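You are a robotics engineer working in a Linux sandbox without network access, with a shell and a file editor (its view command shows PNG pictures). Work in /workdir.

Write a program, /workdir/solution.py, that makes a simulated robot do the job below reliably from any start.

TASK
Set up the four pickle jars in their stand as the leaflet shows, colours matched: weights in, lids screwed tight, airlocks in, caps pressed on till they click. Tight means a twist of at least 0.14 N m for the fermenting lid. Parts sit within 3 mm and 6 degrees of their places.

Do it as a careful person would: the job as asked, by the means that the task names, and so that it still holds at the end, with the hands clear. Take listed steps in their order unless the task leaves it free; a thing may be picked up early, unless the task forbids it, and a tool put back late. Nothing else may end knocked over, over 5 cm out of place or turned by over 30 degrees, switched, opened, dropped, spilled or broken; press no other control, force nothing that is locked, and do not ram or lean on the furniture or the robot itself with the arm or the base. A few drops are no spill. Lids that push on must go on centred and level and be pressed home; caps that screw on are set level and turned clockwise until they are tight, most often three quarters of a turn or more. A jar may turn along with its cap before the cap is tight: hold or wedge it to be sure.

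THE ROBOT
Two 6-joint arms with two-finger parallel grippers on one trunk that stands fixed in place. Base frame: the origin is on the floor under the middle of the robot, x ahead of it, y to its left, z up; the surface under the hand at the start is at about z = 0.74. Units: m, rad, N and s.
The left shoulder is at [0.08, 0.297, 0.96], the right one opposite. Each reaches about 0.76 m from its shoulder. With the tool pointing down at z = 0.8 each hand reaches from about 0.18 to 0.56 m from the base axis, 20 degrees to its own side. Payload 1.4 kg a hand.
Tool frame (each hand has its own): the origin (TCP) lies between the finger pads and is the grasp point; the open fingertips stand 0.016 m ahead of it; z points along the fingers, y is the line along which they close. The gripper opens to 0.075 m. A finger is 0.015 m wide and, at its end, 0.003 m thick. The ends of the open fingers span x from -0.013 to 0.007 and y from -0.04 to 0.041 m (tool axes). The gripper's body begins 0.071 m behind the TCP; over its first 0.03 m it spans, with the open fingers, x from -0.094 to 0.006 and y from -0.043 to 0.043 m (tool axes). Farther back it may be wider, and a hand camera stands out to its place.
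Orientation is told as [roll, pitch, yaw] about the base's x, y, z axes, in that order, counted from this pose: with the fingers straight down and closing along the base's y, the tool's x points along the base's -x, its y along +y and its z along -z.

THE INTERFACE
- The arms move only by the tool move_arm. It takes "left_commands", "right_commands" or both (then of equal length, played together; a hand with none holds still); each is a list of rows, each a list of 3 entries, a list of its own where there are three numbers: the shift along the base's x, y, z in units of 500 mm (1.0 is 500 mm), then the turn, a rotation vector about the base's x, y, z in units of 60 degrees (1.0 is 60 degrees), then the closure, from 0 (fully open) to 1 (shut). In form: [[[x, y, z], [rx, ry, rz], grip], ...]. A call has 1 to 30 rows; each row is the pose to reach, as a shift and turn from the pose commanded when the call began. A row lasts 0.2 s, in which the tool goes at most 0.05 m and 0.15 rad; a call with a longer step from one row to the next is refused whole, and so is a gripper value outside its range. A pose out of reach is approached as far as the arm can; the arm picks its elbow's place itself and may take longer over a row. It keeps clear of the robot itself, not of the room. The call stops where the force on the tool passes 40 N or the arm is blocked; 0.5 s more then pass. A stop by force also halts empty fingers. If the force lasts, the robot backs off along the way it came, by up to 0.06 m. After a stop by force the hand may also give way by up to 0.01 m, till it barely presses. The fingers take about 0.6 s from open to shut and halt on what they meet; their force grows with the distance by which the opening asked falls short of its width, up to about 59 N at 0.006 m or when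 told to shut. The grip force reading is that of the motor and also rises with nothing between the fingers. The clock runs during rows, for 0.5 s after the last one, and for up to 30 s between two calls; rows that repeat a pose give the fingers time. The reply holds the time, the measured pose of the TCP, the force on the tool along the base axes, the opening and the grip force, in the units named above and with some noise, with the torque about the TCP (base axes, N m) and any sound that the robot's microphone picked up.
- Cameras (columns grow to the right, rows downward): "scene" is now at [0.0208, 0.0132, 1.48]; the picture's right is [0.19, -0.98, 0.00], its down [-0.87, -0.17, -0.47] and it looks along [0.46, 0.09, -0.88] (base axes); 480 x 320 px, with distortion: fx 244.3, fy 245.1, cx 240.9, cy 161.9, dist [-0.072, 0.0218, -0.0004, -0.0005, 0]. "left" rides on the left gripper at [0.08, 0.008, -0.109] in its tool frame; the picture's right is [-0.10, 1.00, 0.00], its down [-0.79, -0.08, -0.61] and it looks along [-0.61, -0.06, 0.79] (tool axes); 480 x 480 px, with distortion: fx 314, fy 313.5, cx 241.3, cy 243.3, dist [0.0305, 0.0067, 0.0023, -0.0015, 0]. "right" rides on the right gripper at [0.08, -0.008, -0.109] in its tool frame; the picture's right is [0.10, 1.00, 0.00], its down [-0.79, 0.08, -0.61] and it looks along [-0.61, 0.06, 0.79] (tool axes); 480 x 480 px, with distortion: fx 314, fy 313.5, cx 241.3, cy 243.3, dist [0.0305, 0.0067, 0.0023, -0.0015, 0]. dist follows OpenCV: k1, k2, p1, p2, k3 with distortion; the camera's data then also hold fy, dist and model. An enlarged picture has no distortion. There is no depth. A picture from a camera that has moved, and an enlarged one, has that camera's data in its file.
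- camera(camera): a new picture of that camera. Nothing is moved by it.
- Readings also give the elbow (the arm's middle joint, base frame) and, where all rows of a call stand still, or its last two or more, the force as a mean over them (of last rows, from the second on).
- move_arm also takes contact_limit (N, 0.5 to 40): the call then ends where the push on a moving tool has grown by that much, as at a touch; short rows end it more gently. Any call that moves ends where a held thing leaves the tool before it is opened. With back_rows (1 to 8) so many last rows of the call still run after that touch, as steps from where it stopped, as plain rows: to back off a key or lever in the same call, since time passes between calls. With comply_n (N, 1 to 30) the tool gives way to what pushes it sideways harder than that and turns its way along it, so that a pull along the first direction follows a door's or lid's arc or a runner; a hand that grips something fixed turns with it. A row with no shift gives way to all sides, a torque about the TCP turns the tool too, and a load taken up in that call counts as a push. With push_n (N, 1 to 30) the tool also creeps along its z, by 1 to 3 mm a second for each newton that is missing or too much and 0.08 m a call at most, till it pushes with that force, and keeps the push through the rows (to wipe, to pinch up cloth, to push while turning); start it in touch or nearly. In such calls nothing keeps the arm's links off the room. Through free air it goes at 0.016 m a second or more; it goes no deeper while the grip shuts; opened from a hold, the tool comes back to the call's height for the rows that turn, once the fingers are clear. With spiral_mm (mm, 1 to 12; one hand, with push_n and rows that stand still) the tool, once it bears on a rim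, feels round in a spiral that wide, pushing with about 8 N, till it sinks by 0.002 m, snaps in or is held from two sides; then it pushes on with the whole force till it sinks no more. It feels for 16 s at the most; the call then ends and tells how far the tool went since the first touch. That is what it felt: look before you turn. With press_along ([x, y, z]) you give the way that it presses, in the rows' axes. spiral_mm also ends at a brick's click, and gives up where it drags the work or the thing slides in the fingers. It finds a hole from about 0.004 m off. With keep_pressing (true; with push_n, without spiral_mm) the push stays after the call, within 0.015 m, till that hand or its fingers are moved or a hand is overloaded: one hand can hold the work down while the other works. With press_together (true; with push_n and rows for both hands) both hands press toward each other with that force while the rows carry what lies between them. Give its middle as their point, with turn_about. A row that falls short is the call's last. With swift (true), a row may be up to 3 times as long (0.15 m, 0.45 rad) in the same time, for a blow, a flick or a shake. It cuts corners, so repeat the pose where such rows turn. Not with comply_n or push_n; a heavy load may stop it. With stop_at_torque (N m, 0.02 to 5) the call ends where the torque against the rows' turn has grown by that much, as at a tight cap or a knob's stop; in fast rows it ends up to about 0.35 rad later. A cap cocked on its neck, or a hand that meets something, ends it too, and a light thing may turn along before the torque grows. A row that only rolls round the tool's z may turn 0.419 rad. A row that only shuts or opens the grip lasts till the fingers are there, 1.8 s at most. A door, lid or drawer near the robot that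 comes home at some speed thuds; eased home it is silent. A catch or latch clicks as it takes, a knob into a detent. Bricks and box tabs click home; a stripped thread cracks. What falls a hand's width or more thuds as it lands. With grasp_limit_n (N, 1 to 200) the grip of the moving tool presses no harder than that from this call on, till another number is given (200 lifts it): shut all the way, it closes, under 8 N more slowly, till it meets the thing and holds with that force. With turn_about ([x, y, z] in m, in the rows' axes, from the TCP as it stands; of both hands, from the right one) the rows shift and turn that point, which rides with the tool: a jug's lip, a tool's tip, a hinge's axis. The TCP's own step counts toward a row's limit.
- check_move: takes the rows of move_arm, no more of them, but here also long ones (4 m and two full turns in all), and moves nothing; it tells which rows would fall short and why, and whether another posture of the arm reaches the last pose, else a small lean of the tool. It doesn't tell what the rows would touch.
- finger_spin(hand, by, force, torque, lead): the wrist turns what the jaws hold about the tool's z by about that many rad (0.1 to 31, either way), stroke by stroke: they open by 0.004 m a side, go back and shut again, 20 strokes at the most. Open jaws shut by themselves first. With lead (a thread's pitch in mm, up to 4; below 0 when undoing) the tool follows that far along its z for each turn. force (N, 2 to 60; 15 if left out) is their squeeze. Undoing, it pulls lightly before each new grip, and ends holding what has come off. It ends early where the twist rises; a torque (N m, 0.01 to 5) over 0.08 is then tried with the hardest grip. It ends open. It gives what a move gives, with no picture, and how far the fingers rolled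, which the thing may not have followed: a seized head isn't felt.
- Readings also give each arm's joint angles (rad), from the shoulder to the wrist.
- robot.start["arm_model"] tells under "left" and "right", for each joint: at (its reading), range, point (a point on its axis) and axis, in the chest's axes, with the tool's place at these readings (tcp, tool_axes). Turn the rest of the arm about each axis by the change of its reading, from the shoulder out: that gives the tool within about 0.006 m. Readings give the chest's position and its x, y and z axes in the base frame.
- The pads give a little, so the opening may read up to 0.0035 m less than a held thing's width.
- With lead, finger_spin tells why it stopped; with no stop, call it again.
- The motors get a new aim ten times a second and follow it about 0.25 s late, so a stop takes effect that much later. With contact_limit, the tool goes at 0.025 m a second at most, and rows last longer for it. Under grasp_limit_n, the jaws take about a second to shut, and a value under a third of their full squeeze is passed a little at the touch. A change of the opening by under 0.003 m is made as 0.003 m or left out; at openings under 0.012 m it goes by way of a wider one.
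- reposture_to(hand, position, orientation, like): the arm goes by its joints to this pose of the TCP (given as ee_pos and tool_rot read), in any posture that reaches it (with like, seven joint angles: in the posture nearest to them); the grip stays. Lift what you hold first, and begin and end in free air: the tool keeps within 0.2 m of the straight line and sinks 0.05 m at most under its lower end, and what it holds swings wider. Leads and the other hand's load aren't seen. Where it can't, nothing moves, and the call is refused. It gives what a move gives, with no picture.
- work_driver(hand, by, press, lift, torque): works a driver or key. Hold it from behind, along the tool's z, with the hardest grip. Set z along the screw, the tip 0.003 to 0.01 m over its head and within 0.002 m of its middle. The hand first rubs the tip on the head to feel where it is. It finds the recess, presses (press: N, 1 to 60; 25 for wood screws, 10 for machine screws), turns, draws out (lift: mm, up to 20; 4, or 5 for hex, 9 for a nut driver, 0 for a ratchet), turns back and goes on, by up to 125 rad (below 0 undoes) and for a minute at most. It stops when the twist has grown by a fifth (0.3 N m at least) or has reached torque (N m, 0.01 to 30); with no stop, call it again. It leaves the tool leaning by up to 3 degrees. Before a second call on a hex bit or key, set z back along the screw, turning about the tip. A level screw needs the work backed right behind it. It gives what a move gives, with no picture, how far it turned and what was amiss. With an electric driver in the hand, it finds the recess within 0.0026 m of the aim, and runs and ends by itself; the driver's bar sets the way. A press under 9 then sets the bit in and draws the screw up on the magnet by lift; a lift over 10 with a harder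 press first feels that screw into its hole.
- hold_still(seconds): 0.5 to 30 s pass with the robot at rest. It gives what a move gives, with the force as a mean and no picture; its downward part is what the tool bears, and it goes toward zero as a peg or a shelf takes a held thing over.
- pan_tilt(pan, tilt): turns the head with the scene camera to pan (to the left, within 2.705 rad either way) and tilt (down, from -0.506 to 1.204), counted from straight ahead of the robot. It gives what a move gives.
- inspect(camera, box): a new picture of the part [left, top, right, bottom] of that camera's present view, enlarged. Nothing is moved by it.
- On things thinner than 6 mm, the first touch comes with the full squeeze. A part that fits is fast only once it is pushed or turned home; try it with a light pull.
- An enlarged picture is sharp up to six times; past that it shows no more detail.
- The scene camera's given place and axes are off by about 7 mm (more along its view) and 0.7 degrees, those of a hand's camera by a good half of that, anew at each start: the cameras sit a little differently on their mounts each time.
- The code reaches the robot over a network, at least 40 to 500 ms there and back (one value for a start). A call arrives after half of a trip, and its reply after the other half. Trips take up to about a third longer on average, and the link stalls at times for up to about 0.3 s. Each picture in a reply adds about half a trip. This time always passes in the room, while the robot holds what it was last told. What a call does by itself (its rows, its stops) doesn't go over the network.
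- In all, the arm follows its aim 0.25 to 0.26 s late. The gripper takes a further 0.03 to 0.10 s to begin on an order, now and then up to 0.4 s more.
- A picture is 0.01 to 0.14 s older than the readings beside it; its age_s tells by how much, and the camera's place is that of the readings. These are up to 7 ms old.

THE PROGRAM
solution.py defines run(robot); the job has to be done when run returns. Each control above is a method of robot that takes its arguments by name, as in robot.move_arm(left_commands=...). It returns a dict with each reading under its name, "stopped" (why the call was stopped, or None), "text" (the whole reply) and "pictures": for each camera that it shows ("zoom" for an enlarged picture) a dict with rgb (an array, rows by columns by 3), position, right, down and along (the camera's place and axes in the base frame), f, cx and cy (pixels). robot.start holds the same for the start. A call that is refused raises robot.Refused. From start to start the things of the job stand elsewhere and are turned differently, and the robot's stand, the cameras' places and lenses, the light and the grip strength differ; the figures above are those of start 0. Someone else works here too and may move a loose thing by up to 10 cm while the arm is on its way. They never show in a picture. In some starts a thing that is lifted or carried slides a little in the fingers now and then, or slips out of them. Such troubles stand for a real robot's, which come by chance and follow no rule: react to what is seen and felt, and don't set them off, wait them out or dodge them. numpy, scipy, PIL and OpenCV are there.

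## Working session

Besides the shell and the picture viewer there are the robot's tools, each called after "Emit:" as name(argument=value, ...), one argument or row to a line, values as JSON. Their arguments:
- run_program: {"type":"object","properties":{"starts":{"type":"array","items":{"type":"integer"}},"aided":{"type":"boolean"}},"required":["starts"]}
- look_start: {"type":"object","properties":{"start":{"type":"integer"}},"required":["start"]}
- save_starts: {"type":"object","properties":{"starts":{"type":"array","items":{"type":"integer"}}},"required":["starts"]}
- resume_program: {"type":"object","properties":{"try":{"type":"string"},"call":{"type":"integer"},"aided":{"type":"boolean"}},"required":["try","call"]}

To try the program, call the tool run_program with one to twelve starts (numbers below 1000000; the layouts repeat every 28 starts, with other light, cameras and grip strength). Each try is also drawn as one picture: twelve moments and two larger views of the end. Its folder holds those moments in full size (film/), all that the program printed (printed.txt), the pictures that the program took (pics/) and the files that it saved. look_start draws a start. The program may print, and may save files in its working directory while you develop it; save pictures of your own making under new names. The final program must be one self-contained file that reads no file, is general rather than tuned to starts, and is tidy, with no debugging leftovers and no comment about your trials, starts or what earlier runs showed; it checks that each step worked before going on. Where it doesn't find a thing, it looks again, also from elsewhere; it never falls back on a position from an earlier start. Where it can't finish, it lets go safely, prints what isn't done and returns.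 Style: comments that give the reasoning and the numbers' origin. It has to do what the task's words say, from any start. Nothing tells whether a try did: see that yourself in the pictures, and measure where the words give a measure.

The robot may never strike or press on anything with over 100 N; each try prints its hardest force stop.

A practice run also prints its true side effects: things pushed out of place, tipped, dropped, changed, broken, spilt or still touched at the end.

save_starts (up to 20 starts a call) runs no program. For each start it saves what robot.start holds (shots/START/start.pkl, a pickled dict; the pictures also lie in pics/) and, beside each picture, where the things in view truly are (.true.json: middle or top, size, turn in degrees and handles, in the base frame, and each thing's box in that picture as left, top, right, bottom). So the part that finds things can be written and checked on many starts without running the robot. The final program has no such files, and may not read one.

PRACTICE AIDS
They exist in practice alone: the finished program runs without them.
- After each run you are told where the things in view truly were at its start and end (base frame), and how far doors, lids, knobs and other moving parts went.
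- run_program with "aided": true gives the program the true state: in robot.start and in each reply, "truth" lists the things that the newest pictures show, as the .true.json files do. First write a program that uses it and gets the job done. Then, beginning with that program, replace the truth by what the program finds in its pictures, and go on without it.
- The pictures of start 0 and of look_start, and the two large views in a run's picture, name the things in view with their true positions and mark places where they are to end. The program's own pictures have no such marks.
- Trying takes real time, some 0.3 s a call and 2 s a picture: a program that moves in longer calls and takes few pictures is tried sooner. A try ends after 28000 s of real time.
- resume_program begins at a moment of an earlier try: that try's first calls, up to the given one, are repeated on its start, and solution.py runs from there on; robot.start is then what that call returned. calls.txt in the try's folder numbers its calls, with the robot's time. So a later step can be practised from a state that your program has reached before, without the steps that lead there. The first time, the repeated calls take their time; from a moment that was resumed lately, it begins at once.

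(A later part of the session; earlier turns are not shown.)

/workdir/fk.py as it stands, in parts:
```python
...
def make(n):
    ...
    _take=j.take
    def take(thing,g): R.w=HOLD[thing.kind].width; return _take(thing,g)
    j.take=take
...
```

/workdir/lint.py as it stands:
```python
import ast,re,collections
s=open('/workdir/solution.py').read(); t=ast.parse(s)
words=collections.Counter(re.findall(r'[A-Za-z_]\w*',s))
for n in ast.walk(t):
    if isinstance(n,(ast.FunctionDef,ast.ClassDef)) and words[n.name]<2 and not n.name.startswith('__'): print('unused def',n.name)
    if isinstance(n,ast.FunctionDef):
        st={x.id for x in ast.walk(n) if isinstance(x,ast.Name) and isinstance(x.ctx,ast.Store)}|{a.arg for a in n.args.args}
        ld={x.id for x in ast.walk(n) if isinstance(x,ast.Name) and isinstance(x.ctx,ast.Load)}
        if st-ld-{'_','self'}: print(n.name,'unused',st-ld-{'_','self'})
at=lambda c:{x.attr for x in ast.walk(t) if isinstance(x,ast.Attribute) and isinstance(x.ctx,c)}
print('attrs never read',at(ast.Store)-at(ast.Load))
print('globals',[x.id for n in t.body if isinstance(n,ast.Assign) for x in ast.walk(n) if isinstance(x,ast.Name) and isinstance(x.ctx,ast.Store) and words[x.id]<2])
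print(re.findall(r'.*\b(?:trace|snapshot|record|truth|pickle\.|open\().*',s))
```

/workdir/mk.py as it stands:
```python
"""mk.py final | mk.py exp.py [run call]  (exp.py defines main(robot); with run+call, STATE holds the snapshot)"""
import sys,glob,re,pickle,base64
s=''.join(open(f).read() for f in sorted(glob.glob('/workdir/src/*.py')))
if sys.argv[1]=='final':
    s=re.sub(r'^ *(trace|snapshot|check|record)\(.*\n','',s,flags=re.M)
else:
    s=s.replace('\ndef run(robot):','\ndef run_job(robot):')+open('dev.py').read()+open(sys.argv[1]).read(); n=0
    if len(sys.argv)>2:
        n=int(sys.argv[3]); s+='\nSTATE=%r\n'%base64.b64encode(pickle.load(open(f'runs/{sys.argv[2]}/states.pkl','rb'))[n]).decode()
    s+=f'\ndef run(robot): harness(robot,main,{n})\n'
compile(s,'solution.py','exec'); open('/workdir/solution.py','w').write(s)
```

```bash
cd /workdir && sed -n 1,292p src/i_job.py | grep -v "^ *trace(" | tail -n +151; cat src/b_shapes.py
```

```text
            thing.misses = 0 if verdict else thing.misses + (verdict is False)
        check(things)
        return verdicts

    # Choosing what to do next.

    def done(self, kind, colour):
        thing = self.world.seated(kind, colour)
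        return thing is not None and (thing.fast or kind not in ("lid", "cap"))

    def seat_pose(self, kind, colour):
        seat = SEAT[kind]
        return Pose(self.world.seated(seat.on, colour).pose([POCKET_X[colour] * (kind == "jar"), 0, seat.height]))

    def standoff(self, thing, colour):
        return thing.pose.p - self.seat_pose(thing.kind, colour).p

    def open_places(self, kind):
        """The colours at which all that comes before this kind is done, and this one is not."""
        earlier = list(SEAT)[:list(SEAT).index(kind)]
        return [colour for colour in COLOURS
                if all(self.done(each, colour) for each in earlier) and not self.done(kind, colour)]

    def moves(self, kind):
        """What could be moved next, the best first: the thing, the colour of its place, and the leg or None."""
        world, planner = self.world, self.planner
        held = [arm.held for arm in world.arms.values() if arm.held]
        for thing in [] if held else planner.hemmed_in(kind):
            yield thing, None, planner.aside(thing)
        for thing in held:  # after two mishaps in one grip, a fresh grip is the better way on
            if planner.distrust(thing, thing.holder.grasp) > 1:
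                yield thing, None, planner.aside(thing)
        goals = {colour: self.seat_pose(kind, colour) for colour in self.open_places(kind)}
        loose = [thing for thing in held or world.known(kind)
                 if thing.kind == kind and thing.seat is None and thing.colour in (None, *goals)]
        rooms = {colour: Room(world, world.stack(colour)) for colour in goals}
        grasps = {thing: planner.all_grasps(thing) for thing in loose}
        starts = {thing: planner.starts(thing, grasps[thing]) for thing in loose}
        pairs = [(thing, colour) for thing in loose if starts[thing]
                 for colour in goals if thing.colour in (None, colour)]

        def ends(among, colour):
            return planner.choices([grasp for grasp in among if grasp.firm], rooms[colour], goals[colour])

        legs = {(thing, colour): planner.direct(starts[thing], ends(starts[thing], colour), goals[colour])
                for thing, colour in pairs}
        direct = [pair for pair in pairs if legs[pair]]

        def urgency(pair):  # first serve what has the fewest other partners
            partners = min(sum(other[i] is pair[i] for other in direct) for i in (0, 1))
            return partners, min(leg.cost for leg in legs[pair])

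        for thing, colour in sorted(direct, key=urgency):
            yield thing, colour, planner.cheapest(thing, legs[thing, colour])
        for thing, colour in pairs:
            detours = planner.indirect(thing, grasps[thing], starts[thing], ends(grasps[thing], colour))
            yield thing, colour, planner.cheapest(thing, detours)
        for other in held or [other for thing in loose for other in planner.in_the_way(thing)]:
            yield other, None, planner.aside(other)

    # Taking and letting go.

    def approach(self, thing, grasp, tool):
        """Bring the open fingers round a thing, as tool is to it now; it may be moved meanwhile."""
        arm, planned, rise = grasp.arm, thing.pose, grasp.rise(thing.pose)
        self.park(other for other in self.world.arms.values() if other is not arm)
        arm.closure = 1 - grasp.hold.opening / FULL_WIDTH

        def at(height):
            if is_lying(planned):
                return (thing.pose @ planned.inv() @ tool).moved(UP * height)
            return tool.moved(thing.pose.p - planned.p + UP * height)

        high = next((height for height in np.linspace(max(rise, CRUISE - tool.p[2]), rise, 6)
                     if arm.posture_for(at(height), 0.0) is not None and not arm.is_stretched(at(height))), rise)
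        self.travel(arm, at(high))
        for other, verdict in self.confirm(arm, thing, 3).items():
            if verdict is False and self.wary and other.seat is None and norm(other.middle - thing.middle) < 0.2:
                raise Mishap(f"the {other} is not where it was")
        if high > rise + 0.03:
            arm.glide(at(rise), 0.02)
            self.confirm(arm, thing, proof=False)
        arm.glide(at(rise))
        if is_lying(planned) and self.world.turn_round(self.world.through_hand(arm), thing):
            raise Mishap(f"the {thing} lies the other way round")
        arm.glide(at(0.0))
        self.confirm(arm, thing, proof=False)
        arm.settle(Pose(), at(0.0), 0.0015)

    def confirm(self, arm, thing, zoom=None, proof=True):
        """See that a thing is where it should be. Without proof it is enough that nothing speaks against that."""
        verdicts = self.look(arm, [thing], zoom)
        if not verdicts.get(thing):
            arm.rest(3.0)  # a stretched arm may swing for so long
            verdicts = self.look(arm, [thing], 5)
        if verdicts.get(thing) is False or (proof and not verdicts.get(thing)):
            raise Mishap(f"the {thing} is not where it should be")
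        return verdicts

    def check_hold(self, arm, others=(), zoom=None):
        """Measure how the held thing sits in the fingers; if it doesn't show there, it has slid farther."""
        thing = arm.held
        if arm.width < EMPTY:
            raise Mishap(f"the {thing} has slipped out of the fingers")
        verdicts = self.look(arm, [*others, thing], zoom)
        if verdicts.get(thing) is False:
            thing.loosen(4 * thing.freedom())
            verdicts = self.look(arm, [*others, thing], zoom)
        return verdicts

    def take(self, thing, grasp):
        arm, hold = grasp.arm, grasp.hold
        arm.grip(hold.force)
        if abs(arm.width - hold.width) > 0.005:
            raise Mishap(f"the grip on the {thing} is {arm.width * 1000:.0f} mm wide")
        local = arm.tool.inv() @ thing.pose  # the pads centre it, and set its axis square to their travel
        local = local.turned_about(local(UP * hold.height), swing(local.z, local.z * [1, 0, 1]))
        local.p[1] = 0.0
        thing.put(arm.tool @ local, in_frame(arm.tool, [0.001, 0.0003, 0.001, 0.4 * DEG, DEG, 0.4 * DEG]), arm)
        arm.held, arm.grasp, arm.load, arm.point = thing, grasp, hold.load, local(UP * HEIGHT[thing.kind] / 2)

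    def release(self, arm):
        """Let go of the held thing, which is in its seat or on the table."""
        thing, pose = arm.held, arm.held.pose
        arm.load = 0.0
        arm.press(0.0)
        arm.open_to(HOLD[thing.kind].width + (0.008 if thing.kind == "weight" else 0.02))
        arm.held = None
        if thing.seat:
            return self.assume_seated(thing)
        if is_lying(pose):
            pose = lying(thing.middle, np.arctan2(*pose.z[1::-1]), thing.kind)
        else:
            pose = Pose(np.r_[pose.p[:2], TABLE_Z])
        thing.leave(pose, sliding(thing.kind, pose, 0.002))

    def assume_seated(self, thing):
        seat = SEAT[thing.kind]


# ------------------------------------------------------------------------------------------------
# What the things look like. Sizes are measured in enlarged pictures; a thing's frame has its
# origin in the middle of its foot and z along its axis.
# ------------------------------------------------------------------------------------------------

# Colours (RGB) of lit tops, sampled from pictures. The pickles: cabbage, radish, carrot, beetroot.
PAINT = {"green": (48, 158, 72), "red": (215, 40, 40), "yellow": (245, 215, 70), "purple": (120, 50, 190),
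         "orange": (245, 140, 55), "wood": (230, 175, 110), "clay": (228, 208, 178), "rack": (158, 112, 56),
         "black": (38, 38, 42), "white": (235, 238, 240), "ring": (45, 85, 150),
         "table": (100, 140, 185), "wall": (225, 228, 230)}
PICKLE = {"green": (190, 212, 150), "red": (225, 170, 178), "yellow": (228, 155, 85), "purple": (130, 58, 105)}
SHADE = 0.68  # walls look about this much darker than tops

HEIGHT = {"jar": 0.095, "weight": 0.023, "lid": 0.026, "airlock": 0.074, "cap": 0.013}
RADIUS = {"jar": 0.028, "weight": 0.0215, "lid": 0.030, "airlock": 0.015, "cap": 0.018}

# The stand and the empty rack are boxes. The stand has a round pocket behind each coloured label.
STAND_LOW, STAND_HIGH = np.array([-0.185, -0.056, 0.003]), np.array([0.185, 0.042, 0.0261])
RACK_LOW, RACK_HIGH = np.array([-0.115, -0.022, 0.0]), np.array([0.115, 0.022, 0.018])
POCKET_X = dict(zip(COLOURS, (-0.135, -0.045, 0.045, 0.135)))
POCKET_R = 0.0291
LABEL_Y, LABEL_HALF = -0.0435, (0.027, 0.008)


@functools.lru_cache(None)
def solids(kind, colour):
    """A round thing as cone frusta: (lower radius, upper radius, lower z, upper z, wall colour,
    end colour or None for a sleeve, how much it hides)."""
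    def bevelled(r, z0, z1, paint):
        paint = np.array(paint, float)
        return [(r, r, z0, z1 - 0.0008, SHADE * paint, paint, 1), (r, r - 0.0008, z1 - 0.0008, z1, paint, paint, 1)]

    if kind == "jar":  # the glass hardly shows; the pickles and the band do
        pickle = np.array(PICKLE[colour], float)
        return [(0.0245, 0.0249, 0.0015, 0.0697, 0.5 * pickle + (15, 35, 40), pickle, 1),
                (0.0281, 0.0281, 0.0298, 0.0536, 0.8 * np.array(PAINT[colour]), None, 1)]
    if kind == "weight":
        clay = np.array(PAINT["clay"], float)
        return [(0.0216, 0.0216, 0.001, 0.0085, SHADE * clay, clay, 1)] + bevelled(0.007, 0.0085, 0.023, clay)
    if kind == "lid":
        return bevelled(0.030, 0.0, 0.016, PAINT[colour]) + bevelled(0.0102, 0.016, 0.026, PAINT["black"])
    if kind == "cap":
        return bevelled(0.018, 0.0003, 0.0129, PAINT["orange"])
    white = np.array(PAINT["white"], float)  # an airlock: stem, inner bell, blue ring, clear shell
    return [(0.0044, 0.0044, 0.0004, 0.0116, 0.65 * white, 0.65 * white, 1),
            (0.0095, 0.0095, 0.032, 0.060, 0.85 * white, white, 1),
            (0.015, 0.015, 0.0444, 0.0457, np.array(PAINT["ring"], float), None, 1),
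            (0.009, 0.0149, 0.0116, 0.0234, 0.9 * white, None, 0.35),
            (0.0149, 0.0148, 0.0234, 0.0736, 0.9 * white, white, 0.35)]


def outline(kind, colour, eye, spacing):
    """Points and tangents (own frame) along all that may show as an edge from eye."""
    points, tangents = [], []

    def line(a, b):
        a, b = np.array(a, float), np.array(b, float)
        n = max(1, round(norm(b - a) / spacing))
        points.append(a + (np.arange(n)[:, None] + 0.5) / n * (b - a))
        tangents.append(np.tile(unit(b - a), (n, 1)))

    def ring(x, r, z):
        n = max(8, round(2 * np.pi * r / spacing))
        c, s = np.cos(np.arange(n) * 2 * np.pi / n), np.sin(np.arange(n) * 2 * np.pi / n)
        points.append(np.c_[x + r * c, r * s, np.full(n, z)])
        tangents.append(np.c_[-s, c, np.zeros(n)])

    def rectangle(x0, y0, x1, y1, z):
        corners = [(x0, y0, z), (x1, y0, z), (x1, y1, z), (x0, y1, z)]
        for i in range(4):
            line(corners[i - 1], corners[i])

    if kind == "stand":
        top = STAND_HIGH[2]
        rectangle(*STAND_LOW[:2], *STAND_HIGH[:2], top)
        for x in POCKET_X.values():
            rectangle(x - LABEL_HALF[0], LABEL_Y - LABEL_HALF[1], x + LABEL_HALF[0], LABEL_Y + LABEL_HALF[1], top)
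            ring(x, POCKET_R, top)
    else:
        for r0, r1, z0, z1, *_ in solids(kind, colour):
            ring(0, r0, z0)
            ring(0, r1, z1)
            # A wall's silhouette lies where the plane through the eye touches it.
            reach = (r0 + (r1 - r0) * (eye[2] - z0) / (z1 - z0)) / (norm(eye[:2]) + 1e-9)
            if abs(reach) < 1 and z1 - z0 > 0.003:
                for a in np.arctan2(eye[1], eye[0]) + np.array([-1, 1]) * np.arccos(reach):
                    line((r0 * np.cos(a), r0 * np.sin(a), z0), (r1 * np.cos(a), r1 * np.sin(a), z1))
    return np.vstack(points), np.vstack(tangents)


def hit_frustum(o, d, r0, r1, z0, z1, closed):
    """Distances at which the rays o + t d first meet a frustum, and whether at an end."""
    k = (r1 - r0) / (z1 - z0)
    rho = r0 + k * (o[2] - z0)
    a = d[:, 0] ** 2 + d[:, 1] ** 2 - (k * d[:, 2]) ** 2
    b = o[0] * d[:, 0] + o[1] * d[:, 1] - k * d[:, 2] * rho
    square = b * b - a * (o[0] ** 2 + o[1] ** 2 - rho ** 2)
    t = (-b - np.sqrt(np.abs(square))) / (a + 1e-15)
    z = o[2] + t * d[:, 2]
    t = np.where((square > 0) & (t > 0) & (z >= z0) & (z <= z1), t, np.inf)
    at_end = np.zeros(len(d), bool)
    if closed and not z0 < o[2] < z1:
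        r, z = (r1, z1) if o[2] > z1 else (r0, z0)
        te = (z - o[2]) / (d[:, 2] + 1e-15)
        at_end = (te > 0) & ((o[0] + te * d[:, 0]) ** 2 + (o[1] + te * d[:, 1]) ** 2 < r * r)
        t = np.where(at_end, te, t)
    return t, at_end


def hit_box(o, d, low, high):
    t0, t1 = (low - o) / (d + 1e-15), (high - o) / (d + 1e-15)
    enter, leave = np.minimum(t0, t1).max(1), np.maximum(t0, t1).min(1)
    return np.where((enter < leave) & (enter > 0), enter, np.inf)


def stand_colours(points):
    colours = np.tile(np.array(PAINT["wood"], float), (len(points), 1))
    on_top = points[:, 2] > STAND_HIGH[2] - 1e-6
    for colour, x in POCKET_X.items():
        label = (np.abs(points[:, 0] - x) < LABEL_HALF[0]) & (np.abs(points[:, 1] - LABEL_Y) < LABEL_HALF[1])
        colours[label & on_top] = PAINT[colour]
        colours[np.hypot(points[:, 0] - x, points[:, 1]) < POCKET_R] *= 0.8
    colours[~on_top] *= SHADE
    return colours


def is_lying(pose):
    return abs(pose.z[2]) < 0.7


def cast(eye, rays, scene, behind=PAINT["table"]):
    """Distance and colour of what each ray meets. scene: a list of (kind, colour, pose)."""
    depth = np.full(len(rays), np.inf)
    seen = np.zeros((len(rays), 3)) + behind
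    veils = []
    for kind, colour, pose in scene:
        o, d = (eye - pose.p) @ pose.R, rays @ pose.R
        if kind == "stand":
            t = hit_box(o, d, STAND_LOW, STAND_HIGH)
            near = t < depth
            depth[near], seen[near] = t[near], stand_colours(o + t[near, None] * d[near])
            continue
        if kind == "rack":
            t = hit_box(o, d, RACK_LOW, RACK_HIGH)
            near = t < depth
            on_top = o[2] + t[near, None] * d[near, 2:] > RACK_HIGH[2] - 1e-6
            depth[near], seen[near] = t[near], np.where(on_top, 1, SHADE) * PAINT["rack"]
            continue
        middle = UP * HEIGHT[kind] / 2 - o
        if (middle @ middle - (d @ middle) ** 2).min() > RADIUS[kind] ** 2 + HEIGHT[kind] ** 2 / 4:
            continue
        for r0, r1, z0, z1, wall, end, hides in solids(kind, colour):
            t, at_end = hit_frustum(o, d, r0, r1, z0, z1, end is not None)
            paint = np.where(at_end[:, None], wall if end is None else end, wall)
            if hides < 1:  # on its side, the shell is lit from above and looks milky
                veils.append((t, paint, 0.9 if is_lying(pose) else hides))
            else:
                near = t < depth
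                depth[near], seen[near] = t[near], paint[near]
    for t, paint, hides in veils:
        near = t < depth - 2e-4
        seen[near] += hides * (paint[near] - seen[near])
    return depth, seen
```

```bash
cd /workdir && cat src/f_survey.py
```

```text
# ------------------------------------------------------------------------------------------------
# Looking: finding things that are not yet known, and measuring those that are.
# ------------------------------------------------------------------------------------------------

# These lie between what a thing scores and what bare table or another thing does.
SEEN = 0.42  # the share of its edges that confirms a known thing
FOUND, KEPT = 0.48, 0.42  # the vote that proves a new one, and the one that keeps it
# For each kind: the height and the radius of the patch of colour that hints at it.
HINT = {"jar": (0.07, 0.02), "lid": (0.016, 0.028), "weight": (0.009, 0.018), "airlock": (0.046, 0.011),
        "cap": (0.013, 0.015)}


def likeness(rgb, paint):
    """From 0 to 1: how near each pixel is to a paint. Hue varies least with the light, so it counts most."""
    hue, strength, value = cv2.split(cv2.cvtColor(rgb.astype(np.float32) + 4, cv2.COLOR_RGB2HSV))
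    own_hue, own_strength, own_value = cv2.cvtColor(np.float32([[paint]]) + 4, cv2.COLOR_RGB2HSV)[0, 0]
    off = (np.square(((hue - own_hue + 180) % 360 - 180) / 20 * min(1.0, own_strength / 0.45))
           + np.square((strength - own_strength) / (0.13 + 0.22 * own_strength))
           + np.square(np.log(value / own_value) / 0.4))
    return np.exp(-0.5 * off)


def disc(radius):
    return cv2.getStructuringElement(cv2.MORPH_ELLIPSE, (2 * int(radius) + 1,) * 2)


def largest_patch(mask):
    count, labels, stats, _ = cv2.connectedComponentsWithStats(mask.astype(np.uint8))
    return labels == (1 + np.argmax(stats[1:, cv2.CC_STAT_AREA]) if count > 1 else -1)


def pixels_of(mask):
    return np.argwhere(mask)[:, ::-1]


def patches(picture, paint, radius, where=True):
    """Pixels in the middle of patches of this colour and about this radius, the plainest first."""
    size = radius * picture.f / norm(picture.on_plane(picture.size * [0.5, 0.6], TABLE_Z) - picture.pose.p)
    alike = cv2.GaussianBlur(likeness(picture.rgb, paint) * ((picture.hidden == 0) & where), (0, 0), 0.55 * size)
    peaks = pixels_of((alike > 0.2) & (alike >= cv2.dilate(alike, np.ones((2 * int(size) + 1,) * 2))))
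    return peaks[np.argsort(-alike[peaks[:, 1], peaks[:, 0]])]


def lying(point, heading, kind):
    """The pose of a thing on its side, with its middle over point and its top toward heading."""
    R = about(2, heading) @ about(1, np.pi / 2)
    return Pose(np.r_[point[:2], TABLE_Z + RADIUS[kind]] - R[:, 2] * HEIGHT[kind] / 2, R)


def end_for_end(kind, pose):
    """A lying thing turned round about its plainest mark, the airlock's ring or the jar's band."""
    return pose @ Pose(2 * UP * {"airlock": 0.045, "jar": 0.0417}[kind], about(0, np.pi))


def envelope(kind, margin=0.0):
    """Points round a thing's foot and top, in its own frame."""
    return np.array([[(RADIUS[kind] + margin) * np.cos(a), (RADIUS[kind] + margin) * np.sin(a), z]
                     for a in np.arange(8) * np.pi / 4 for z in (-margin, HEIGHT[kind] + margin)])


def resting(picture, kind, pose):
    """The pose on the table that looks the same in this picture."""
    pixel = picture.project(pose(UP * HEIGHT[kind] / 2))
    if is_lying(pose):
        return lying(picture.on_plane(pixel, TABLE_Z + RADIUS[kind]), np.arctan2(*pose.z[1::-1]), kind)
    return Pose(picture.on_plane(pixel, TABLE_Z + HEIGHT[kind] / 2) - UP * HEIGHT[kind] / 2)


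def agreement(picture, kind, colour, pose, others):
    """From 0 to 1: how well the colours within a thing's outline are those expected."""
    corners = picture.project(pose(envelope(kind)))
    pixels = lattice(*np.linspace(corners.min(0), corners.max(0), 24).T, [0])[:, :2]
    pixels = pixels[picture.shows(pixels)]
    if len(pixels) < 40:
        return 0.0
    rays, behind = picture.rays(pixels), picture.backdrop(picture.on_plane(pixels, TABLE_Z))
    expected = cast(picture.pose.p, rays, [(kind, colour, pose)] + others, behind)[1]
    own = np.abs(expected - cast(picture.pose.p, rays, others, behind)[1]).sum(1) > 1
    off = (picture.sample(pixels[:, None], 0.8)[:, 0] - expected @ OPPONENT.T)[own] / (45, 25, 35)
    return float(np.exp(-0.5 * np.square(off).sum(1)).mean()) if own.any() else 0.0


def covers(picture, kind, pose, other):
    """Whether most of a thing at the other pose would show within the outline of one at this pose."""
    outlines = [cv2.convexHull(picture.project(each(envelope(kind))).astype(np.float32)) for each in (pose, other)]
    return cv2.intersectConvexConvex(*outlines)[0] > 0.6 * cv2.contourArea(outlines[1])


class Block:
    """An obstacle: a rectangle (middle, heading, half sides), widened by radius, solid up to top.
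    It may lean toward its heading, by so much for each metre of height."""
    lean = 0.0

    def __init__(self, middle, heading, half, top, radius=0.0):
        self.middle, self.heading, self.half = np.array(middle[:2], float), heading, np.array(half, float)
        self.top, self.radius = top, radius

    @classmethod
    def around(cls, points, top):
        middle, sides, angle = cv2.minAreaRect(points[:, :2].astype(np.float32))
        return cls(middle, angle * DEG, np.array(sides) / 2, top)

    def outside(self, points):
        """How far the points lie outside it, seen from above; negative within."""
        over = np.abs((np.asarray(points)[..., :2] - self.middle) @ about(2, self.heading)[:2, :2]) - self.half
        return np.linalg.norm(np.maximum(over, 0), axis=-1) + np.minimum(over.max(-1), 0) - self.radius


def block_of(thing):
    pose = thing.pose
    if thing.kind == "stand":
        return Block(pose((STAND_LOW + STAND_HIGH) / 2), np.arctan2(*pose.R[1::-1, 0]),
                     (STAND_HIGH - STAND_LOW)[:2] / 2, TABLE_Z + STAND_HIGH[2])
    height, radius = HEIGHT[thing.kind], RADIUS[thing.kind]
    if is_lying(pose):
        return Block(thing.middle, np.arctan2(*pose.z[1::-1]), (height / 2, radius), thing.middle[2] + radius)
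    return Block(thing.middle, 0, (0, 0), pose.p[2] + height, radius)


class World:
    def __init__(self, robot, arm_type):
        self.robot, self.belief = robot, Belief()
        self.arms = {hand: arm_type(self, hand, robot.start) for hand in SIDE}
        self.stand = Thing(self.belief, "stand")
        self.things = [self.stand] + [Thing(self.belief, kind, colour if kind in ("jar", "lid") else None)
                                      for kind in HEIGHT for colour in COLOURS]
        self.head = self.leaflet = self.rack = None
        self.table = Block((0.6, 0), 0, (0.35, 0.7), TABLE_Z)  # a first guess, until it is seen

    def known(self, kind=None):
        return [thing for thing in self.things if thing.local is not None and kind in (None, thing.kind)]

    def parts(self):
        return [thing for thing in self.known() if thing is not self.stand]

    def seated(self, kind, colour):
        if kind == "stand":
            return self.stand
        return next((thing for thing in self.known(kind) if thing.seat == colour), None)

    def stack(self, colour):
        return [thing for thing in self.known() if thing.seat == colour]

    def read(self, reading):
        for arm in self.arms.values():
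            arm.read(reading)

    def scene(self, without=None):
        scene = [(thing.kind, thing.colour, thing.pose) for thing in self.known() if thing is not without]
        if self.rack:
            heading = self.rack.heading + np.argmax(self.rack.half) * np.pi / 2
            scene.append(("rack", None, Pose(np.r_[self.rack.middle, TABLE_Z], about(2, heading))))
        return scene

    def enlarge(self, camera, box):
        return self.robot.inspect(camera=camera.hand, box=box)["pictures"]["zoom"]

    def prepare(self, data, camera):
        """Mark where the robot hides the view, and even out the light by the table's colour."""
        picture = Picture(data)
        picture.pose, picture.backdrop = camera.view()[0], self.backdrop
        hulls = [hull for arm in self.arms.values() for hull in arm.hulls(arm is not camera)]
        for hull in hulls + [PLATE]:
            picture.hide(hull)
        grid = lattice(np.arange(8, picture.size[0], 12), np.arange(8, picture.size[1], 12), [0])[:, :2].astype(int)
        grid = grid[picture.shows(grid) & (self.table.outside(picture.on_plane(grid, TABLE_Z)) < -0.02)]
        colours = picture.rgb[grid[:, 1], grid[:, 0]].astype(float)
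        colours = colours[(colours[:, 2] > 1.12 * colours[:, 0]) & (colours[:, 2] > colours[:, 1])]
        if len(colours) > 60:  # the table's sheen shifts its colour, so only half of a cast is taken out
            gain = np.log(PAINT["table"] / np.median(colours, axis=0))
            camera.gain = np.exp(np.clip((gain + gain.mean()) / 2, -0.6, 0.9))
        # Burnt-out white has to stay white, so the curve bends at the middle.
        curve = np.dstack([np.interp(np.arange(256), (0, 150 / max(gain, 1), 255), (0, 150 * min(gain, 1), 255))
                           for gain in camera.gain])
        picture.rgb = cv2.LUT(picture.rgb, curve.astype(np.uint8))
        return picture

    def backdrop(self, points):
        """The colour seen toward these points of the table's plane: the table's, or that of leaflet and walls."""
        pale = self.table.outside(points) > 0
        if self.leaflet:
            pale |= self.leaflet.outside(points) < -0.005
        return np.where(pale[:, None], np.array(PAINT["wall"], float), PAINT["table"])

    def through_hand(self, arm):
        picture = self.prepare(self.enlarge(arm, [0, 0, 480, 480]), arm)
        arm.calibrate_mount(picture)
        return picture

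    def through_head(self, point, zoom):
        return self.prepare(self.enlarge(self.head, self.head.box(point, zoom)), self.head)

    def panorama(self):
        """The table in six enlarged pictures, joined into one."""
        head = self.head
        f, centre, size = 2.9 * head.f, np.array([800.0, 340.0]), (1600, 690)
        joined, filled = np.zeros(size[::-1] + (3,), np.uint8), np.zeros(size[::-1], bool)
        for left, top in itertools.product((8, 162, 316), (58, 166)):
            data = self.enlarge(head, [left, top, left + 162, top + 110])
            tile = self.prepare(data, head)
            move = np.c_[f / tile.f * np.eye(2), centre - f / tile.f * tile.centre]
            tile = cv2.warpAffine(np.dstack([tile.rgb, 255 - 255 * tile.hidden]), move, size)
            whole = tile[..., 3] == 255
            joined[whole], filled = tile[whole, :3], filled | whole
        picture = Picture(dict(data, rgb=joined, f=f, cx=centre[0], cy=centre[1]))
        picture.pose, picture.backdrop, picture.hidden[~filled] = head.pose, self.backdrop, 1
        return picture

    def measure(self, picture, camera, thing):
        """Fit a known thing and learn from it. True if seen, False if surely not there, else None."""
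        eye, eye_slopes = camera.view()
        picture.pose = eye
        pose, slopes = thing.frame()
        distance = (thing.middle - eye.p) @ eye.z
        slopes = slopes - carried(eye_slopes, pose.p - eye.p)
        # No fit is trusted beyond 0.15 mm plus a quarter of a pixel.
        floor = 1.5e-4 + 0.25 * distance / picture.f
        floor = np.diag([floor] * 3 + [floor / (0.15 if thing is self.stand else 0.03)] * 3) ** 2
        expected = slopes @ self.belief.cov @ slopes.T + floor
        radius = min(70, 2 * np.sqrt(np.trace((2 * expected + thing.freedom())[:3, :3]) / 2) * picture.f / distance)
        # Distance shows only in a thing's size: to a pixel, or to five where fingers hide its sides.
        depth = (5 if thing.holder else 1) * distance ** 2 / (picture.f * 2 * RADIUS.get(thing.kind, STAND_HIGH[0]))
        ray = np.r_[depth * unit(thing.middle - eye.p), 0, 0, 0]
        floor, expected = floor + np.outer(ray, ray), expected + np.outer(ray, ray)
        fit = Fit(picture, thing.kind, thing.colour, pose, self.scene(thing), 2 * expected + thing.freedom(), radius)
        trace("   ", camera.hand, thing, fit.count, round(fit.in_view, 2), round(fit.score, 2), np.round(pose.twist_to(fit.pose) * ([1e3] * 3 + [57] * 3), 1))
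        # The wider the search, the better a chance match can be; the stand's straight edges match easily.
        # A held airlock may have the leaflet behind it, against which its clear shell hardly shows.
        faint = thing.kind == "airlock" and thing.holder is camera
        bounds = (0.62, 0.75) if thing is self.stand else (0.33 if faint else SEEN, 0.65)
        least = np.interp(radius * distance / picture.f, (0.015, 0.04), bounds)
        seated = isinstance(thing.parent, Thing)
        if fit.count < 20 or fit.score < least:
            blurred = seated and fit.score > 0.3  # by the glass and the neighbours in the stand
            clear = fit.in_view > 0.7 and fit.count >= 40 and self.unhidden(eye, thing) and not blurred
            return False if clear else None
        pull = fit.information @ pose.twist_to(fit.pose) + fit.pull
        jump = np.linalg.solve(np.eye(6) + fit.information @ expected, pull)
        if jump @ expected @ jump > 16:  # more than four sigmas: the thing has shifted, or the fit is wrong
            if seated or (thing.holder and camera is self.head):  # the head sees little of what a hand holds
                return True
            thing.loosen(thing.freedom())
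        blunt = np.linalg.inv(np.eye(6) + fit.information @ floor)
        self.belief.update(slopes, blunt @ fit.information, blunt @ pull)
        return True

    def unhidden(self, eye, thing):
        if thing is self.stand:
            return False
        across = RADIUS[thing.kind] * np.array([-0.7, 0.7])
        points = thing.pose(lattice(across, across, HEIGHT[thing.kind] * np.array([0.2, 0.9])))
        depth = cast(eye.p, unit(points - eye.p), self.scene(thing))[0]
        return np.mean(depth > np.linalg.norm(points - eye.p, axis=1)) > 0.7

    def turn_round(self, picture, thing):
        """A lying thing fits fairly well end for end, too. If a close picture suits that better, it is taken so."""
        poses = thing.pose, end_for_end(thing.kind, thing.pose)
        prior, radius = spread(0.004, 0.002, DEG, 3 * DEG), 0.008 * picture.f / norm(thing.middle - picture.pose.p)
        own, other = (Fit(picture, thing.kind, thing.colour, pose, self.scene(thing), prior, radius) for pose in poses)
        trace("REP ends", thing, own.count, round(own.score, 2), other.count, round(other.score, 2))
        better = min(own.count, other.count) > 100 and other.score > own.score + 0.04
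        if better:
            thing.put(poses[1], sliding(thing.kind, poses[1], 0.004))
        return better

    def observe(self, picture, camera, first=(), most=21):
        """Measure the things in view, the given ones first, then the plainest. Returns each one's verdict."""
        def plainness(thing):
            return norm(thing.middle - picture.pose.p) / RADIUS.get(thing.kind, 0.1)

        def in_view(thing):
            margin = -0.6 * picture.f * RADIUS.get(thing.kind, 0.2) / norm(thing.middle - picture.pose.p)
            pixel = picture.project(thing.middle)
            return ((thing.middle - picture.pose.p) @ picture.pose.z > 0.05
                    and (pixel > margin).all() and (pixel < picture.size - margin).all())

        rest = sorted((thing for thing in self.known() if thing not in first), key=plainness)
        chosen = [thing for thing in list(first) + rest if in_view(thing)][:most]
        return {thing: self.measure(picture, camera, thing) for thing in chosen}

    def align(self, picture, arm):
        """Large corrections are not linear, so a first pass only brings an arm's model near the truth.

        Round things of a colour of their own come first: a wide search can't mistake them."""
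        cov, head, poses = self.belief.cov.copy(), self.head.pose, [thing.local for thing in self.things]
        self.observe(picture, arm, self.known("lid") + self.known("jar"), 7)
        self.belief.cov, self.head.pose = cov, head
        for thing, pose in zip(self.things, poses):
            thing.local = pose

    def map_room(self, picture):
        """The table, and the white leaflet that stands on it."""
        top = (likeness(picture.rgb, PAINT["table"]) > 0.33).astype(np.uint8)
        top = largest_patch(cv2.morphologyEx(top, cv2.MORPH_OPEN, disc(3)))
        self.table = Block.around(picture.on_plane(pixels_of(top), TABLE_Z), TABLE_Z)
        paper = ((likeness(picture.rgb, PAINT["white"]) > 0.3) & self.over_table(picture)).astype(np.uint8)
        paper = cv2.morphologyEx(paper, cv2.MORPH_CLOSE, disc(3))
        paper = largest_patch(cv2.morphologyEx(paper, cv2.MORPH_OPEN, np.ones((7, 45))))  # wider than any part
        if paper.sum() > 2000:
            hull = picture.on_plane(cv2.convexHull(pixels_of(paper))[:, 0], TABLE_Z)
            sides = [(a, b) for a, b in zip(hull, np.roll(hull, 1, 0)) if a[0] + b[0] < 2 * hull[:, 0].max() - 0.08]
            a, b = max(sides, key=lambda side: abs(side[0][1] - side[1][1]))  # its foot
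            R = rot(swing(EYE[1], (a - b) * np.sign(a[1] - b[1])))
            foot = (hull - a) @ R
            ends = foot[foot[:, 0] < 0.04, 1]
            self.leaflet = Block(a + R @ [0.1, (ends.min() + ends.max()) / 2, 0], np.arctan2(R[1, 0], R[0, 0]),
                                 (0.105, np.ptp(ends) / 2 + 0.01), TABLE_Z + 0.4)
            self.leaflet.lean = 0.5  # its outline shows it to lean back by 28 to 31 degrees

    def over_table(self, picture):
        return (self.table.outside(picture.floor()) < -0.01) & (picture.hidden == 0)

    def find_rack(self, picture):
        """The low, dark wooden rack is whatever brown on the table no known thing accounts for."""
        red, blue = picture.rgb[..., 0], picture.rgb[..., 2]
        brown = ((red > blue) & (red < 190) & self.over_table(picture)).astype(np.uint8)
        for thing in self.parts():
            corners = picture.project(thing.pose(envelope(thing.kind, 0.005)))
            cv2.fillConvexPoly(brown, cv2.convexHull(corners.astype(np.int32)), 0)
        for block in filter(None, [self.leaflet, *map(block_of, self.known("stand"))]):
            brown[block.outside(picture.floor()) < 0.03] = 0
        brown = cv2.morphologyEx(brown, cv2.MORPH_OPEN, disc(4))
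        count, labels, stats, middles = cv2.connectedComponentsWithStats(brown)
        areas = stats[:, cv2.CC_STAT_AREA] * (np.arange(count) > 0)
        if areas.max() > 600:  # a pixel is about a millimetre here; things before it may cut it into pieces
            pieces = np.flatnonzero((areas > 250) & (np.abs(middles - middles[np.argmax(areas)]) < (190, 40)).all(1))
            # Its top and its front show; either end may be hidden.
            points = picture.on_plane(pixels_of(np.isin(labels, pieces)), TABLE_Z + RACK_HIGH[2] / 2)
            self.rack = Block.around(points, TABLE_Z + RACK_HIGH[2])
            half, length = self.rack.half, np.argmax(self.rack.half)
            half[length] = max(half[length], 2 * RACK_HIGH[0] - half[length])
            half[1 - length] = max(RACK_HIGH[1], half[1 - length] - 0.007)

    def find_stand(self, picture):
        """Two of its labels, patches of their colours at the right distance, give a guess to fit."""
        labels = {colour: picture.on_plane(patches(picture, PAINT[colour], 0.007)[:20], TABLE_Z + STAND_HIGH[2])
                  for colour in COLOURS}
        guesses, best, prior = [stand.pose for stand in self.known("stand")], None, spread(0.02, 0.01, DEG, 0.05)
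        for a, b in sorted(itertools.combinations(COLOURS, 2), key=lambda pair: POCKET_X[pair[0]] - POCKET_X[pair[1]]):
            for first, last in itertools.product(labels[a], labels[b]):
                if abs(norm(last - first) / (POCKET_X[b] - POCKET_X[a]) - 1) < 0.15:
                    R = about(2, np.arctan2(*(last - first)[1::-1]))
                    between = [(POCKET_X[a] + POCKET_X[b]) / 2, LABEL_Y, STAND_HIGH[2]]
                    guesses.append(Pose((first + last) / 2 - R @ between, R))
            fits = [Fit(picture, "stand", None, guess, self.scene(self.stand), prior, 20) for guess in guesses]
            guesses, best = [], max(filter(None, fits + [best]), key=lambda fit: fit.score, default=None)
            if best and best.score > 0.7:
                break
        trace("stand", best and best.score)
        if best and best.score > FOUND + 0.1 and best.count > 100:
            foot = picture.on_plane(picture.project(best.pose.p), TABLE_Z)
            flat = Pose(foot, rot(swing(best.pose.z, UP)) @ best.pose.R)
            if self.stand.local is None or norm(self.stand.pose.twist_to(flat) * [1, 1, 0, 0, 0, 0.2]) > 0.012:
                self.stand.put(flat, sliding("stand", flat, 0.02))

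    def hints(self, picture, kind, colour):
        """Points of the table over which a patch of this thing's colour lies."""
        name = colour or {"weight": "clay", "airlock": "white", "cap": "orange"}[kind]
        paint = (PICKLE if kind == "jar" else PAINT)[name]
        height, radius = HINT[kind]
        pale = self.leaflet and kind in ("airlock", "weight")  # these would merge with the paper
        peaks = patches(picture, paint, radius, self.leaflet.outside(picture.floor()) > 0 if pale else True)
        points = picture.on_plane(peaks, TABLE_Z + height)
        free = self.table.outside(points) < -0.005
        if self.leaflet:
            free &= self.leaflet.outside(points) > 0
        if pale:  # before the leaflet only the lower part shows against the table
            cut = self.leaflet.outside(picture.on_plane(peaks, TABLE_Z)) < 0.025
            return np.vstack([points[free], picture.on_plane(peaks[free & cut], TABLE_Z + height / 2)])
        return points[free]

    def taken(self, kind, pose):
        """Whether a thing at this pose would lie within a known one."""
        axis = pose(np.outer((0.1, 0.5, 0.9), UP) * HEIGHT[kind])
        blocks = [block_of(thing) for thing in self.known() if not thing.holder]
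        return any(block.outside(axis).min() < 0.5 * RADIUS[kind] for block in blocks)

    def try_hint(self, picture, kind, colour, point):
        """Poses at which a thing near this point fits the picture, upright or on its side."""
        reach = picture.f / norm(point - picture.pose.p)
        guess = Pose(np.r_[point[:2], TABLE_Z])
        fits = [Fit(picture, kind, colour, guess, self.scene(), spread(0.015, 0.003, DEG), 0.018 * reach)]
        if fits[0].score < 0.8 and kind in ("airlock", "jar"):
            point = picture.on_plane(picture.project(point), TABLE_Z + RADIUS[kind])
            guesses = [lying(point, heading, kind) for heading in np.arange(0, 360, 15) * DEG]
            edges = [Edges(picture, kind, colour, guess, [], 24) for guess in guesses]
            scores = np.array([each.search(0.028 * reach)[1] if len(each) > 12 else 0 for each in edges])
            prior = spread(0.015, 0.003, DEG, 0.2)
            for guess in (guesses[i] for i in np.argsort(-scores)[:2] if scores[i] > 0.35):
                fits.append(Fit(picture, kind, colour, guess, self.scene(), prior, 0.028 * reach))
                guess = end_for_end(kind, resting(picture, kind, fits[-1].pose))
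                fits.append(Fit(picture, kind, colour, guess, self.scene(), prior, 0.008 * reach))
        poses = [resting(picture, kind, fit.pose) for fit in fits if fit.score > SEEN and fit.count >= 40]
        return [pose for pose in poses if self.table.outside(pose.p) < 0 and not self.taken(kind, pose)]

    def vote(self, pictures, kind, colour, pose, others):
        """How well edges and colours bear a pose out, over all pictures that show it apart from its like."""
        total, weights = 0.0, 0.1
        for picture in pictures:
            if any(covers(picture, kind, other, pose) for like, own, other in others if (like, own) == (kind, colour)):
                continue
            radius = 0.005 * picture.f / norm(pose.p - picture.pose.p)
            fit = Fit(picture, kind, colour, pose, others, spread(0.002, 0.001, 0.5 * DEG), radius)
            weight = min(1.0, fit.count / 100)
            if weight:
                total += weight * np.sqrt(fit.score * agreement(picture, kind, colour, fit.pose, others))
                weights += weight
        return total / weights - 0.05 * is_lying(pose)

    def review(self, pictures):
        """Give up loose things that these pictures, taken together, don't bear out."""
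        for thing in sorted(self.parts(), key=lambda thing: not is_lying(thing.pose)):
            vote = self.vote(pictures, thing.kind, thing.colour, thing.pose, self.scene(thing))
            trace("  review", thing, thing.pose.p, round(vote, 2))
            if thing.seat is None and vote < KEPT:
                thing.forget()

    def search(self, pictures):
        """Try the missing things at their hints. Plain ones go first, so that they can't pass for others."""
        plain = ("lid", "cap", "weight")
        for kinds, least in ((plain, FOUND + 0.08), (("jar", "airlock") + plain, FOUND)):
            for kind, colour in itertools.product(kinds, (None,) + COLOURS):
                vacant = [t for t in self.things if (t.kind, t.colour) == (kind, colour) and t.local is None]
                poses = [pose for picture in pictures if vacant for point in self.hints(picture, kind, colour)[:16]
                         if not self.taken(kind, Pose(point)) for pose in self.try_hint(picture, kind, colour, point)]
                votes = [self.vote(pictures, kind, colour, pose, self.scene()) for pose in poses]
                for i in np.argsort(votes)[::-1]:
                    trace("  cand", kind, colour, round(votes[i], 2), least, poses[i].p, is_lying(poses[i]), len(vacant))
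                    if (vacant and votes[i] > least and not self.taken(kind, poses[i])
                            and self.vote(pictures, kind, colour, poses[i], self.scene()) > least):
                        vacant.pop().put(poses[i], sliding(kind, poses[i], 0.004))

    def search_again(self, pictures, seated):
        """Search for what is missing. These things are only given up as seated if they show elsewhere."""
        self.search(pictures)
        states = {thing: (thing.local, thing.parent, thing.seat, thing.fast) for thing in seated if thing.seat}
        for thing in states:
            thing.forget()
        if states:
            self.search(pictures)
        for thing, state in states.items():
            if thing.local is None and (state[1].seat or state[1] is self.stand):
                thing.local, thing.parent, thing.seat, thing.fast = state
```

```bash
cd /workdir && sed -i 's/R.w=HOLD\[thing.kind\].width/R.w=g.hold.width/' fk.py && timeout 500 python3 fk.py 20 11 22 7 2>&1 | tail -5; python3 mk.py final && python3 lint.py | tail -1; rm -rf src_035; cp -r src src_035; cp solution.py tmp/solution_035.py; head -30 solution.py
```

```text
20 lR47* jR30 jL30 jR50 jR70 wL25 wR25 wL30 lR40 sL40 lL50 sL25 aL30 aL35 cL40 sL35 cR45 sL40 | 309 2625 24s
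11 jR20 jL30 jR40 jL50 wL20 wR20 wL25 wL55 lL25 sL15 lR30 sL25 aL20 aL30 cR35 sL35 | 280 2362 22s
22 jL20 jR20 jR20 jR40 wL15 wL20 wL20 wL55 lR30 sL10 lL25 sL10 aL15 aL20 cL30 sL15 cR35 sL20 | 288 2304 22s
7 jR10 jL30 jL30 jR40 wL15 wL10 wL-10* wL15 wL-20* wL25 lL10 sL10 lL20 sL10 aL15 aL15 cR25 sL20 | 284 2396 31s
['        radius = min(70, 2 * np.sqrt(np.trace((2 * expected + thing.freedom())[:3, :3]) / 2) * picture.f / distance)', '        """Large corrections are not linear, so a first pass only brings an arm\'s model near the truth.']
"""Sets up four pickle jars in their stand, in the leaflet's order: jars, weights, lids, airlocks, caps.

The arms' readings are off by more than these parts' play, so everything is placed by sight: known
shapes are fitted to the edges in the pictures, and one filter learns from these fits where the things,
the cameras and the hands truly are. Each step is checked by sight, touch or sound. After a mishap the
program looks round again and goes on from what it finds.

Units are m, rad, N and s; poses are in the base frame unless said otherwise.
"""

import collections
import copy
import functools
import itertools

import cv2
import numpy as np
from scipy.spatial.transform import Rotation

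TABLE_Z = 0.74
UP = np.array([0.0, 0.0, 1.0])
EYE = np.eye(3)
DEG = np.pi / 180
COLOURS = ("green", "red", "yellow", "purple")  # the stand's labels, in their order
TOOL_DOWN = np.diag([-1.0, 1.0, -1.0])  # the tool's axes at roll = pitch = yaw = 0


def rot(vector):
    return Rotation.from_rotvec(vector).as_matrix()
```

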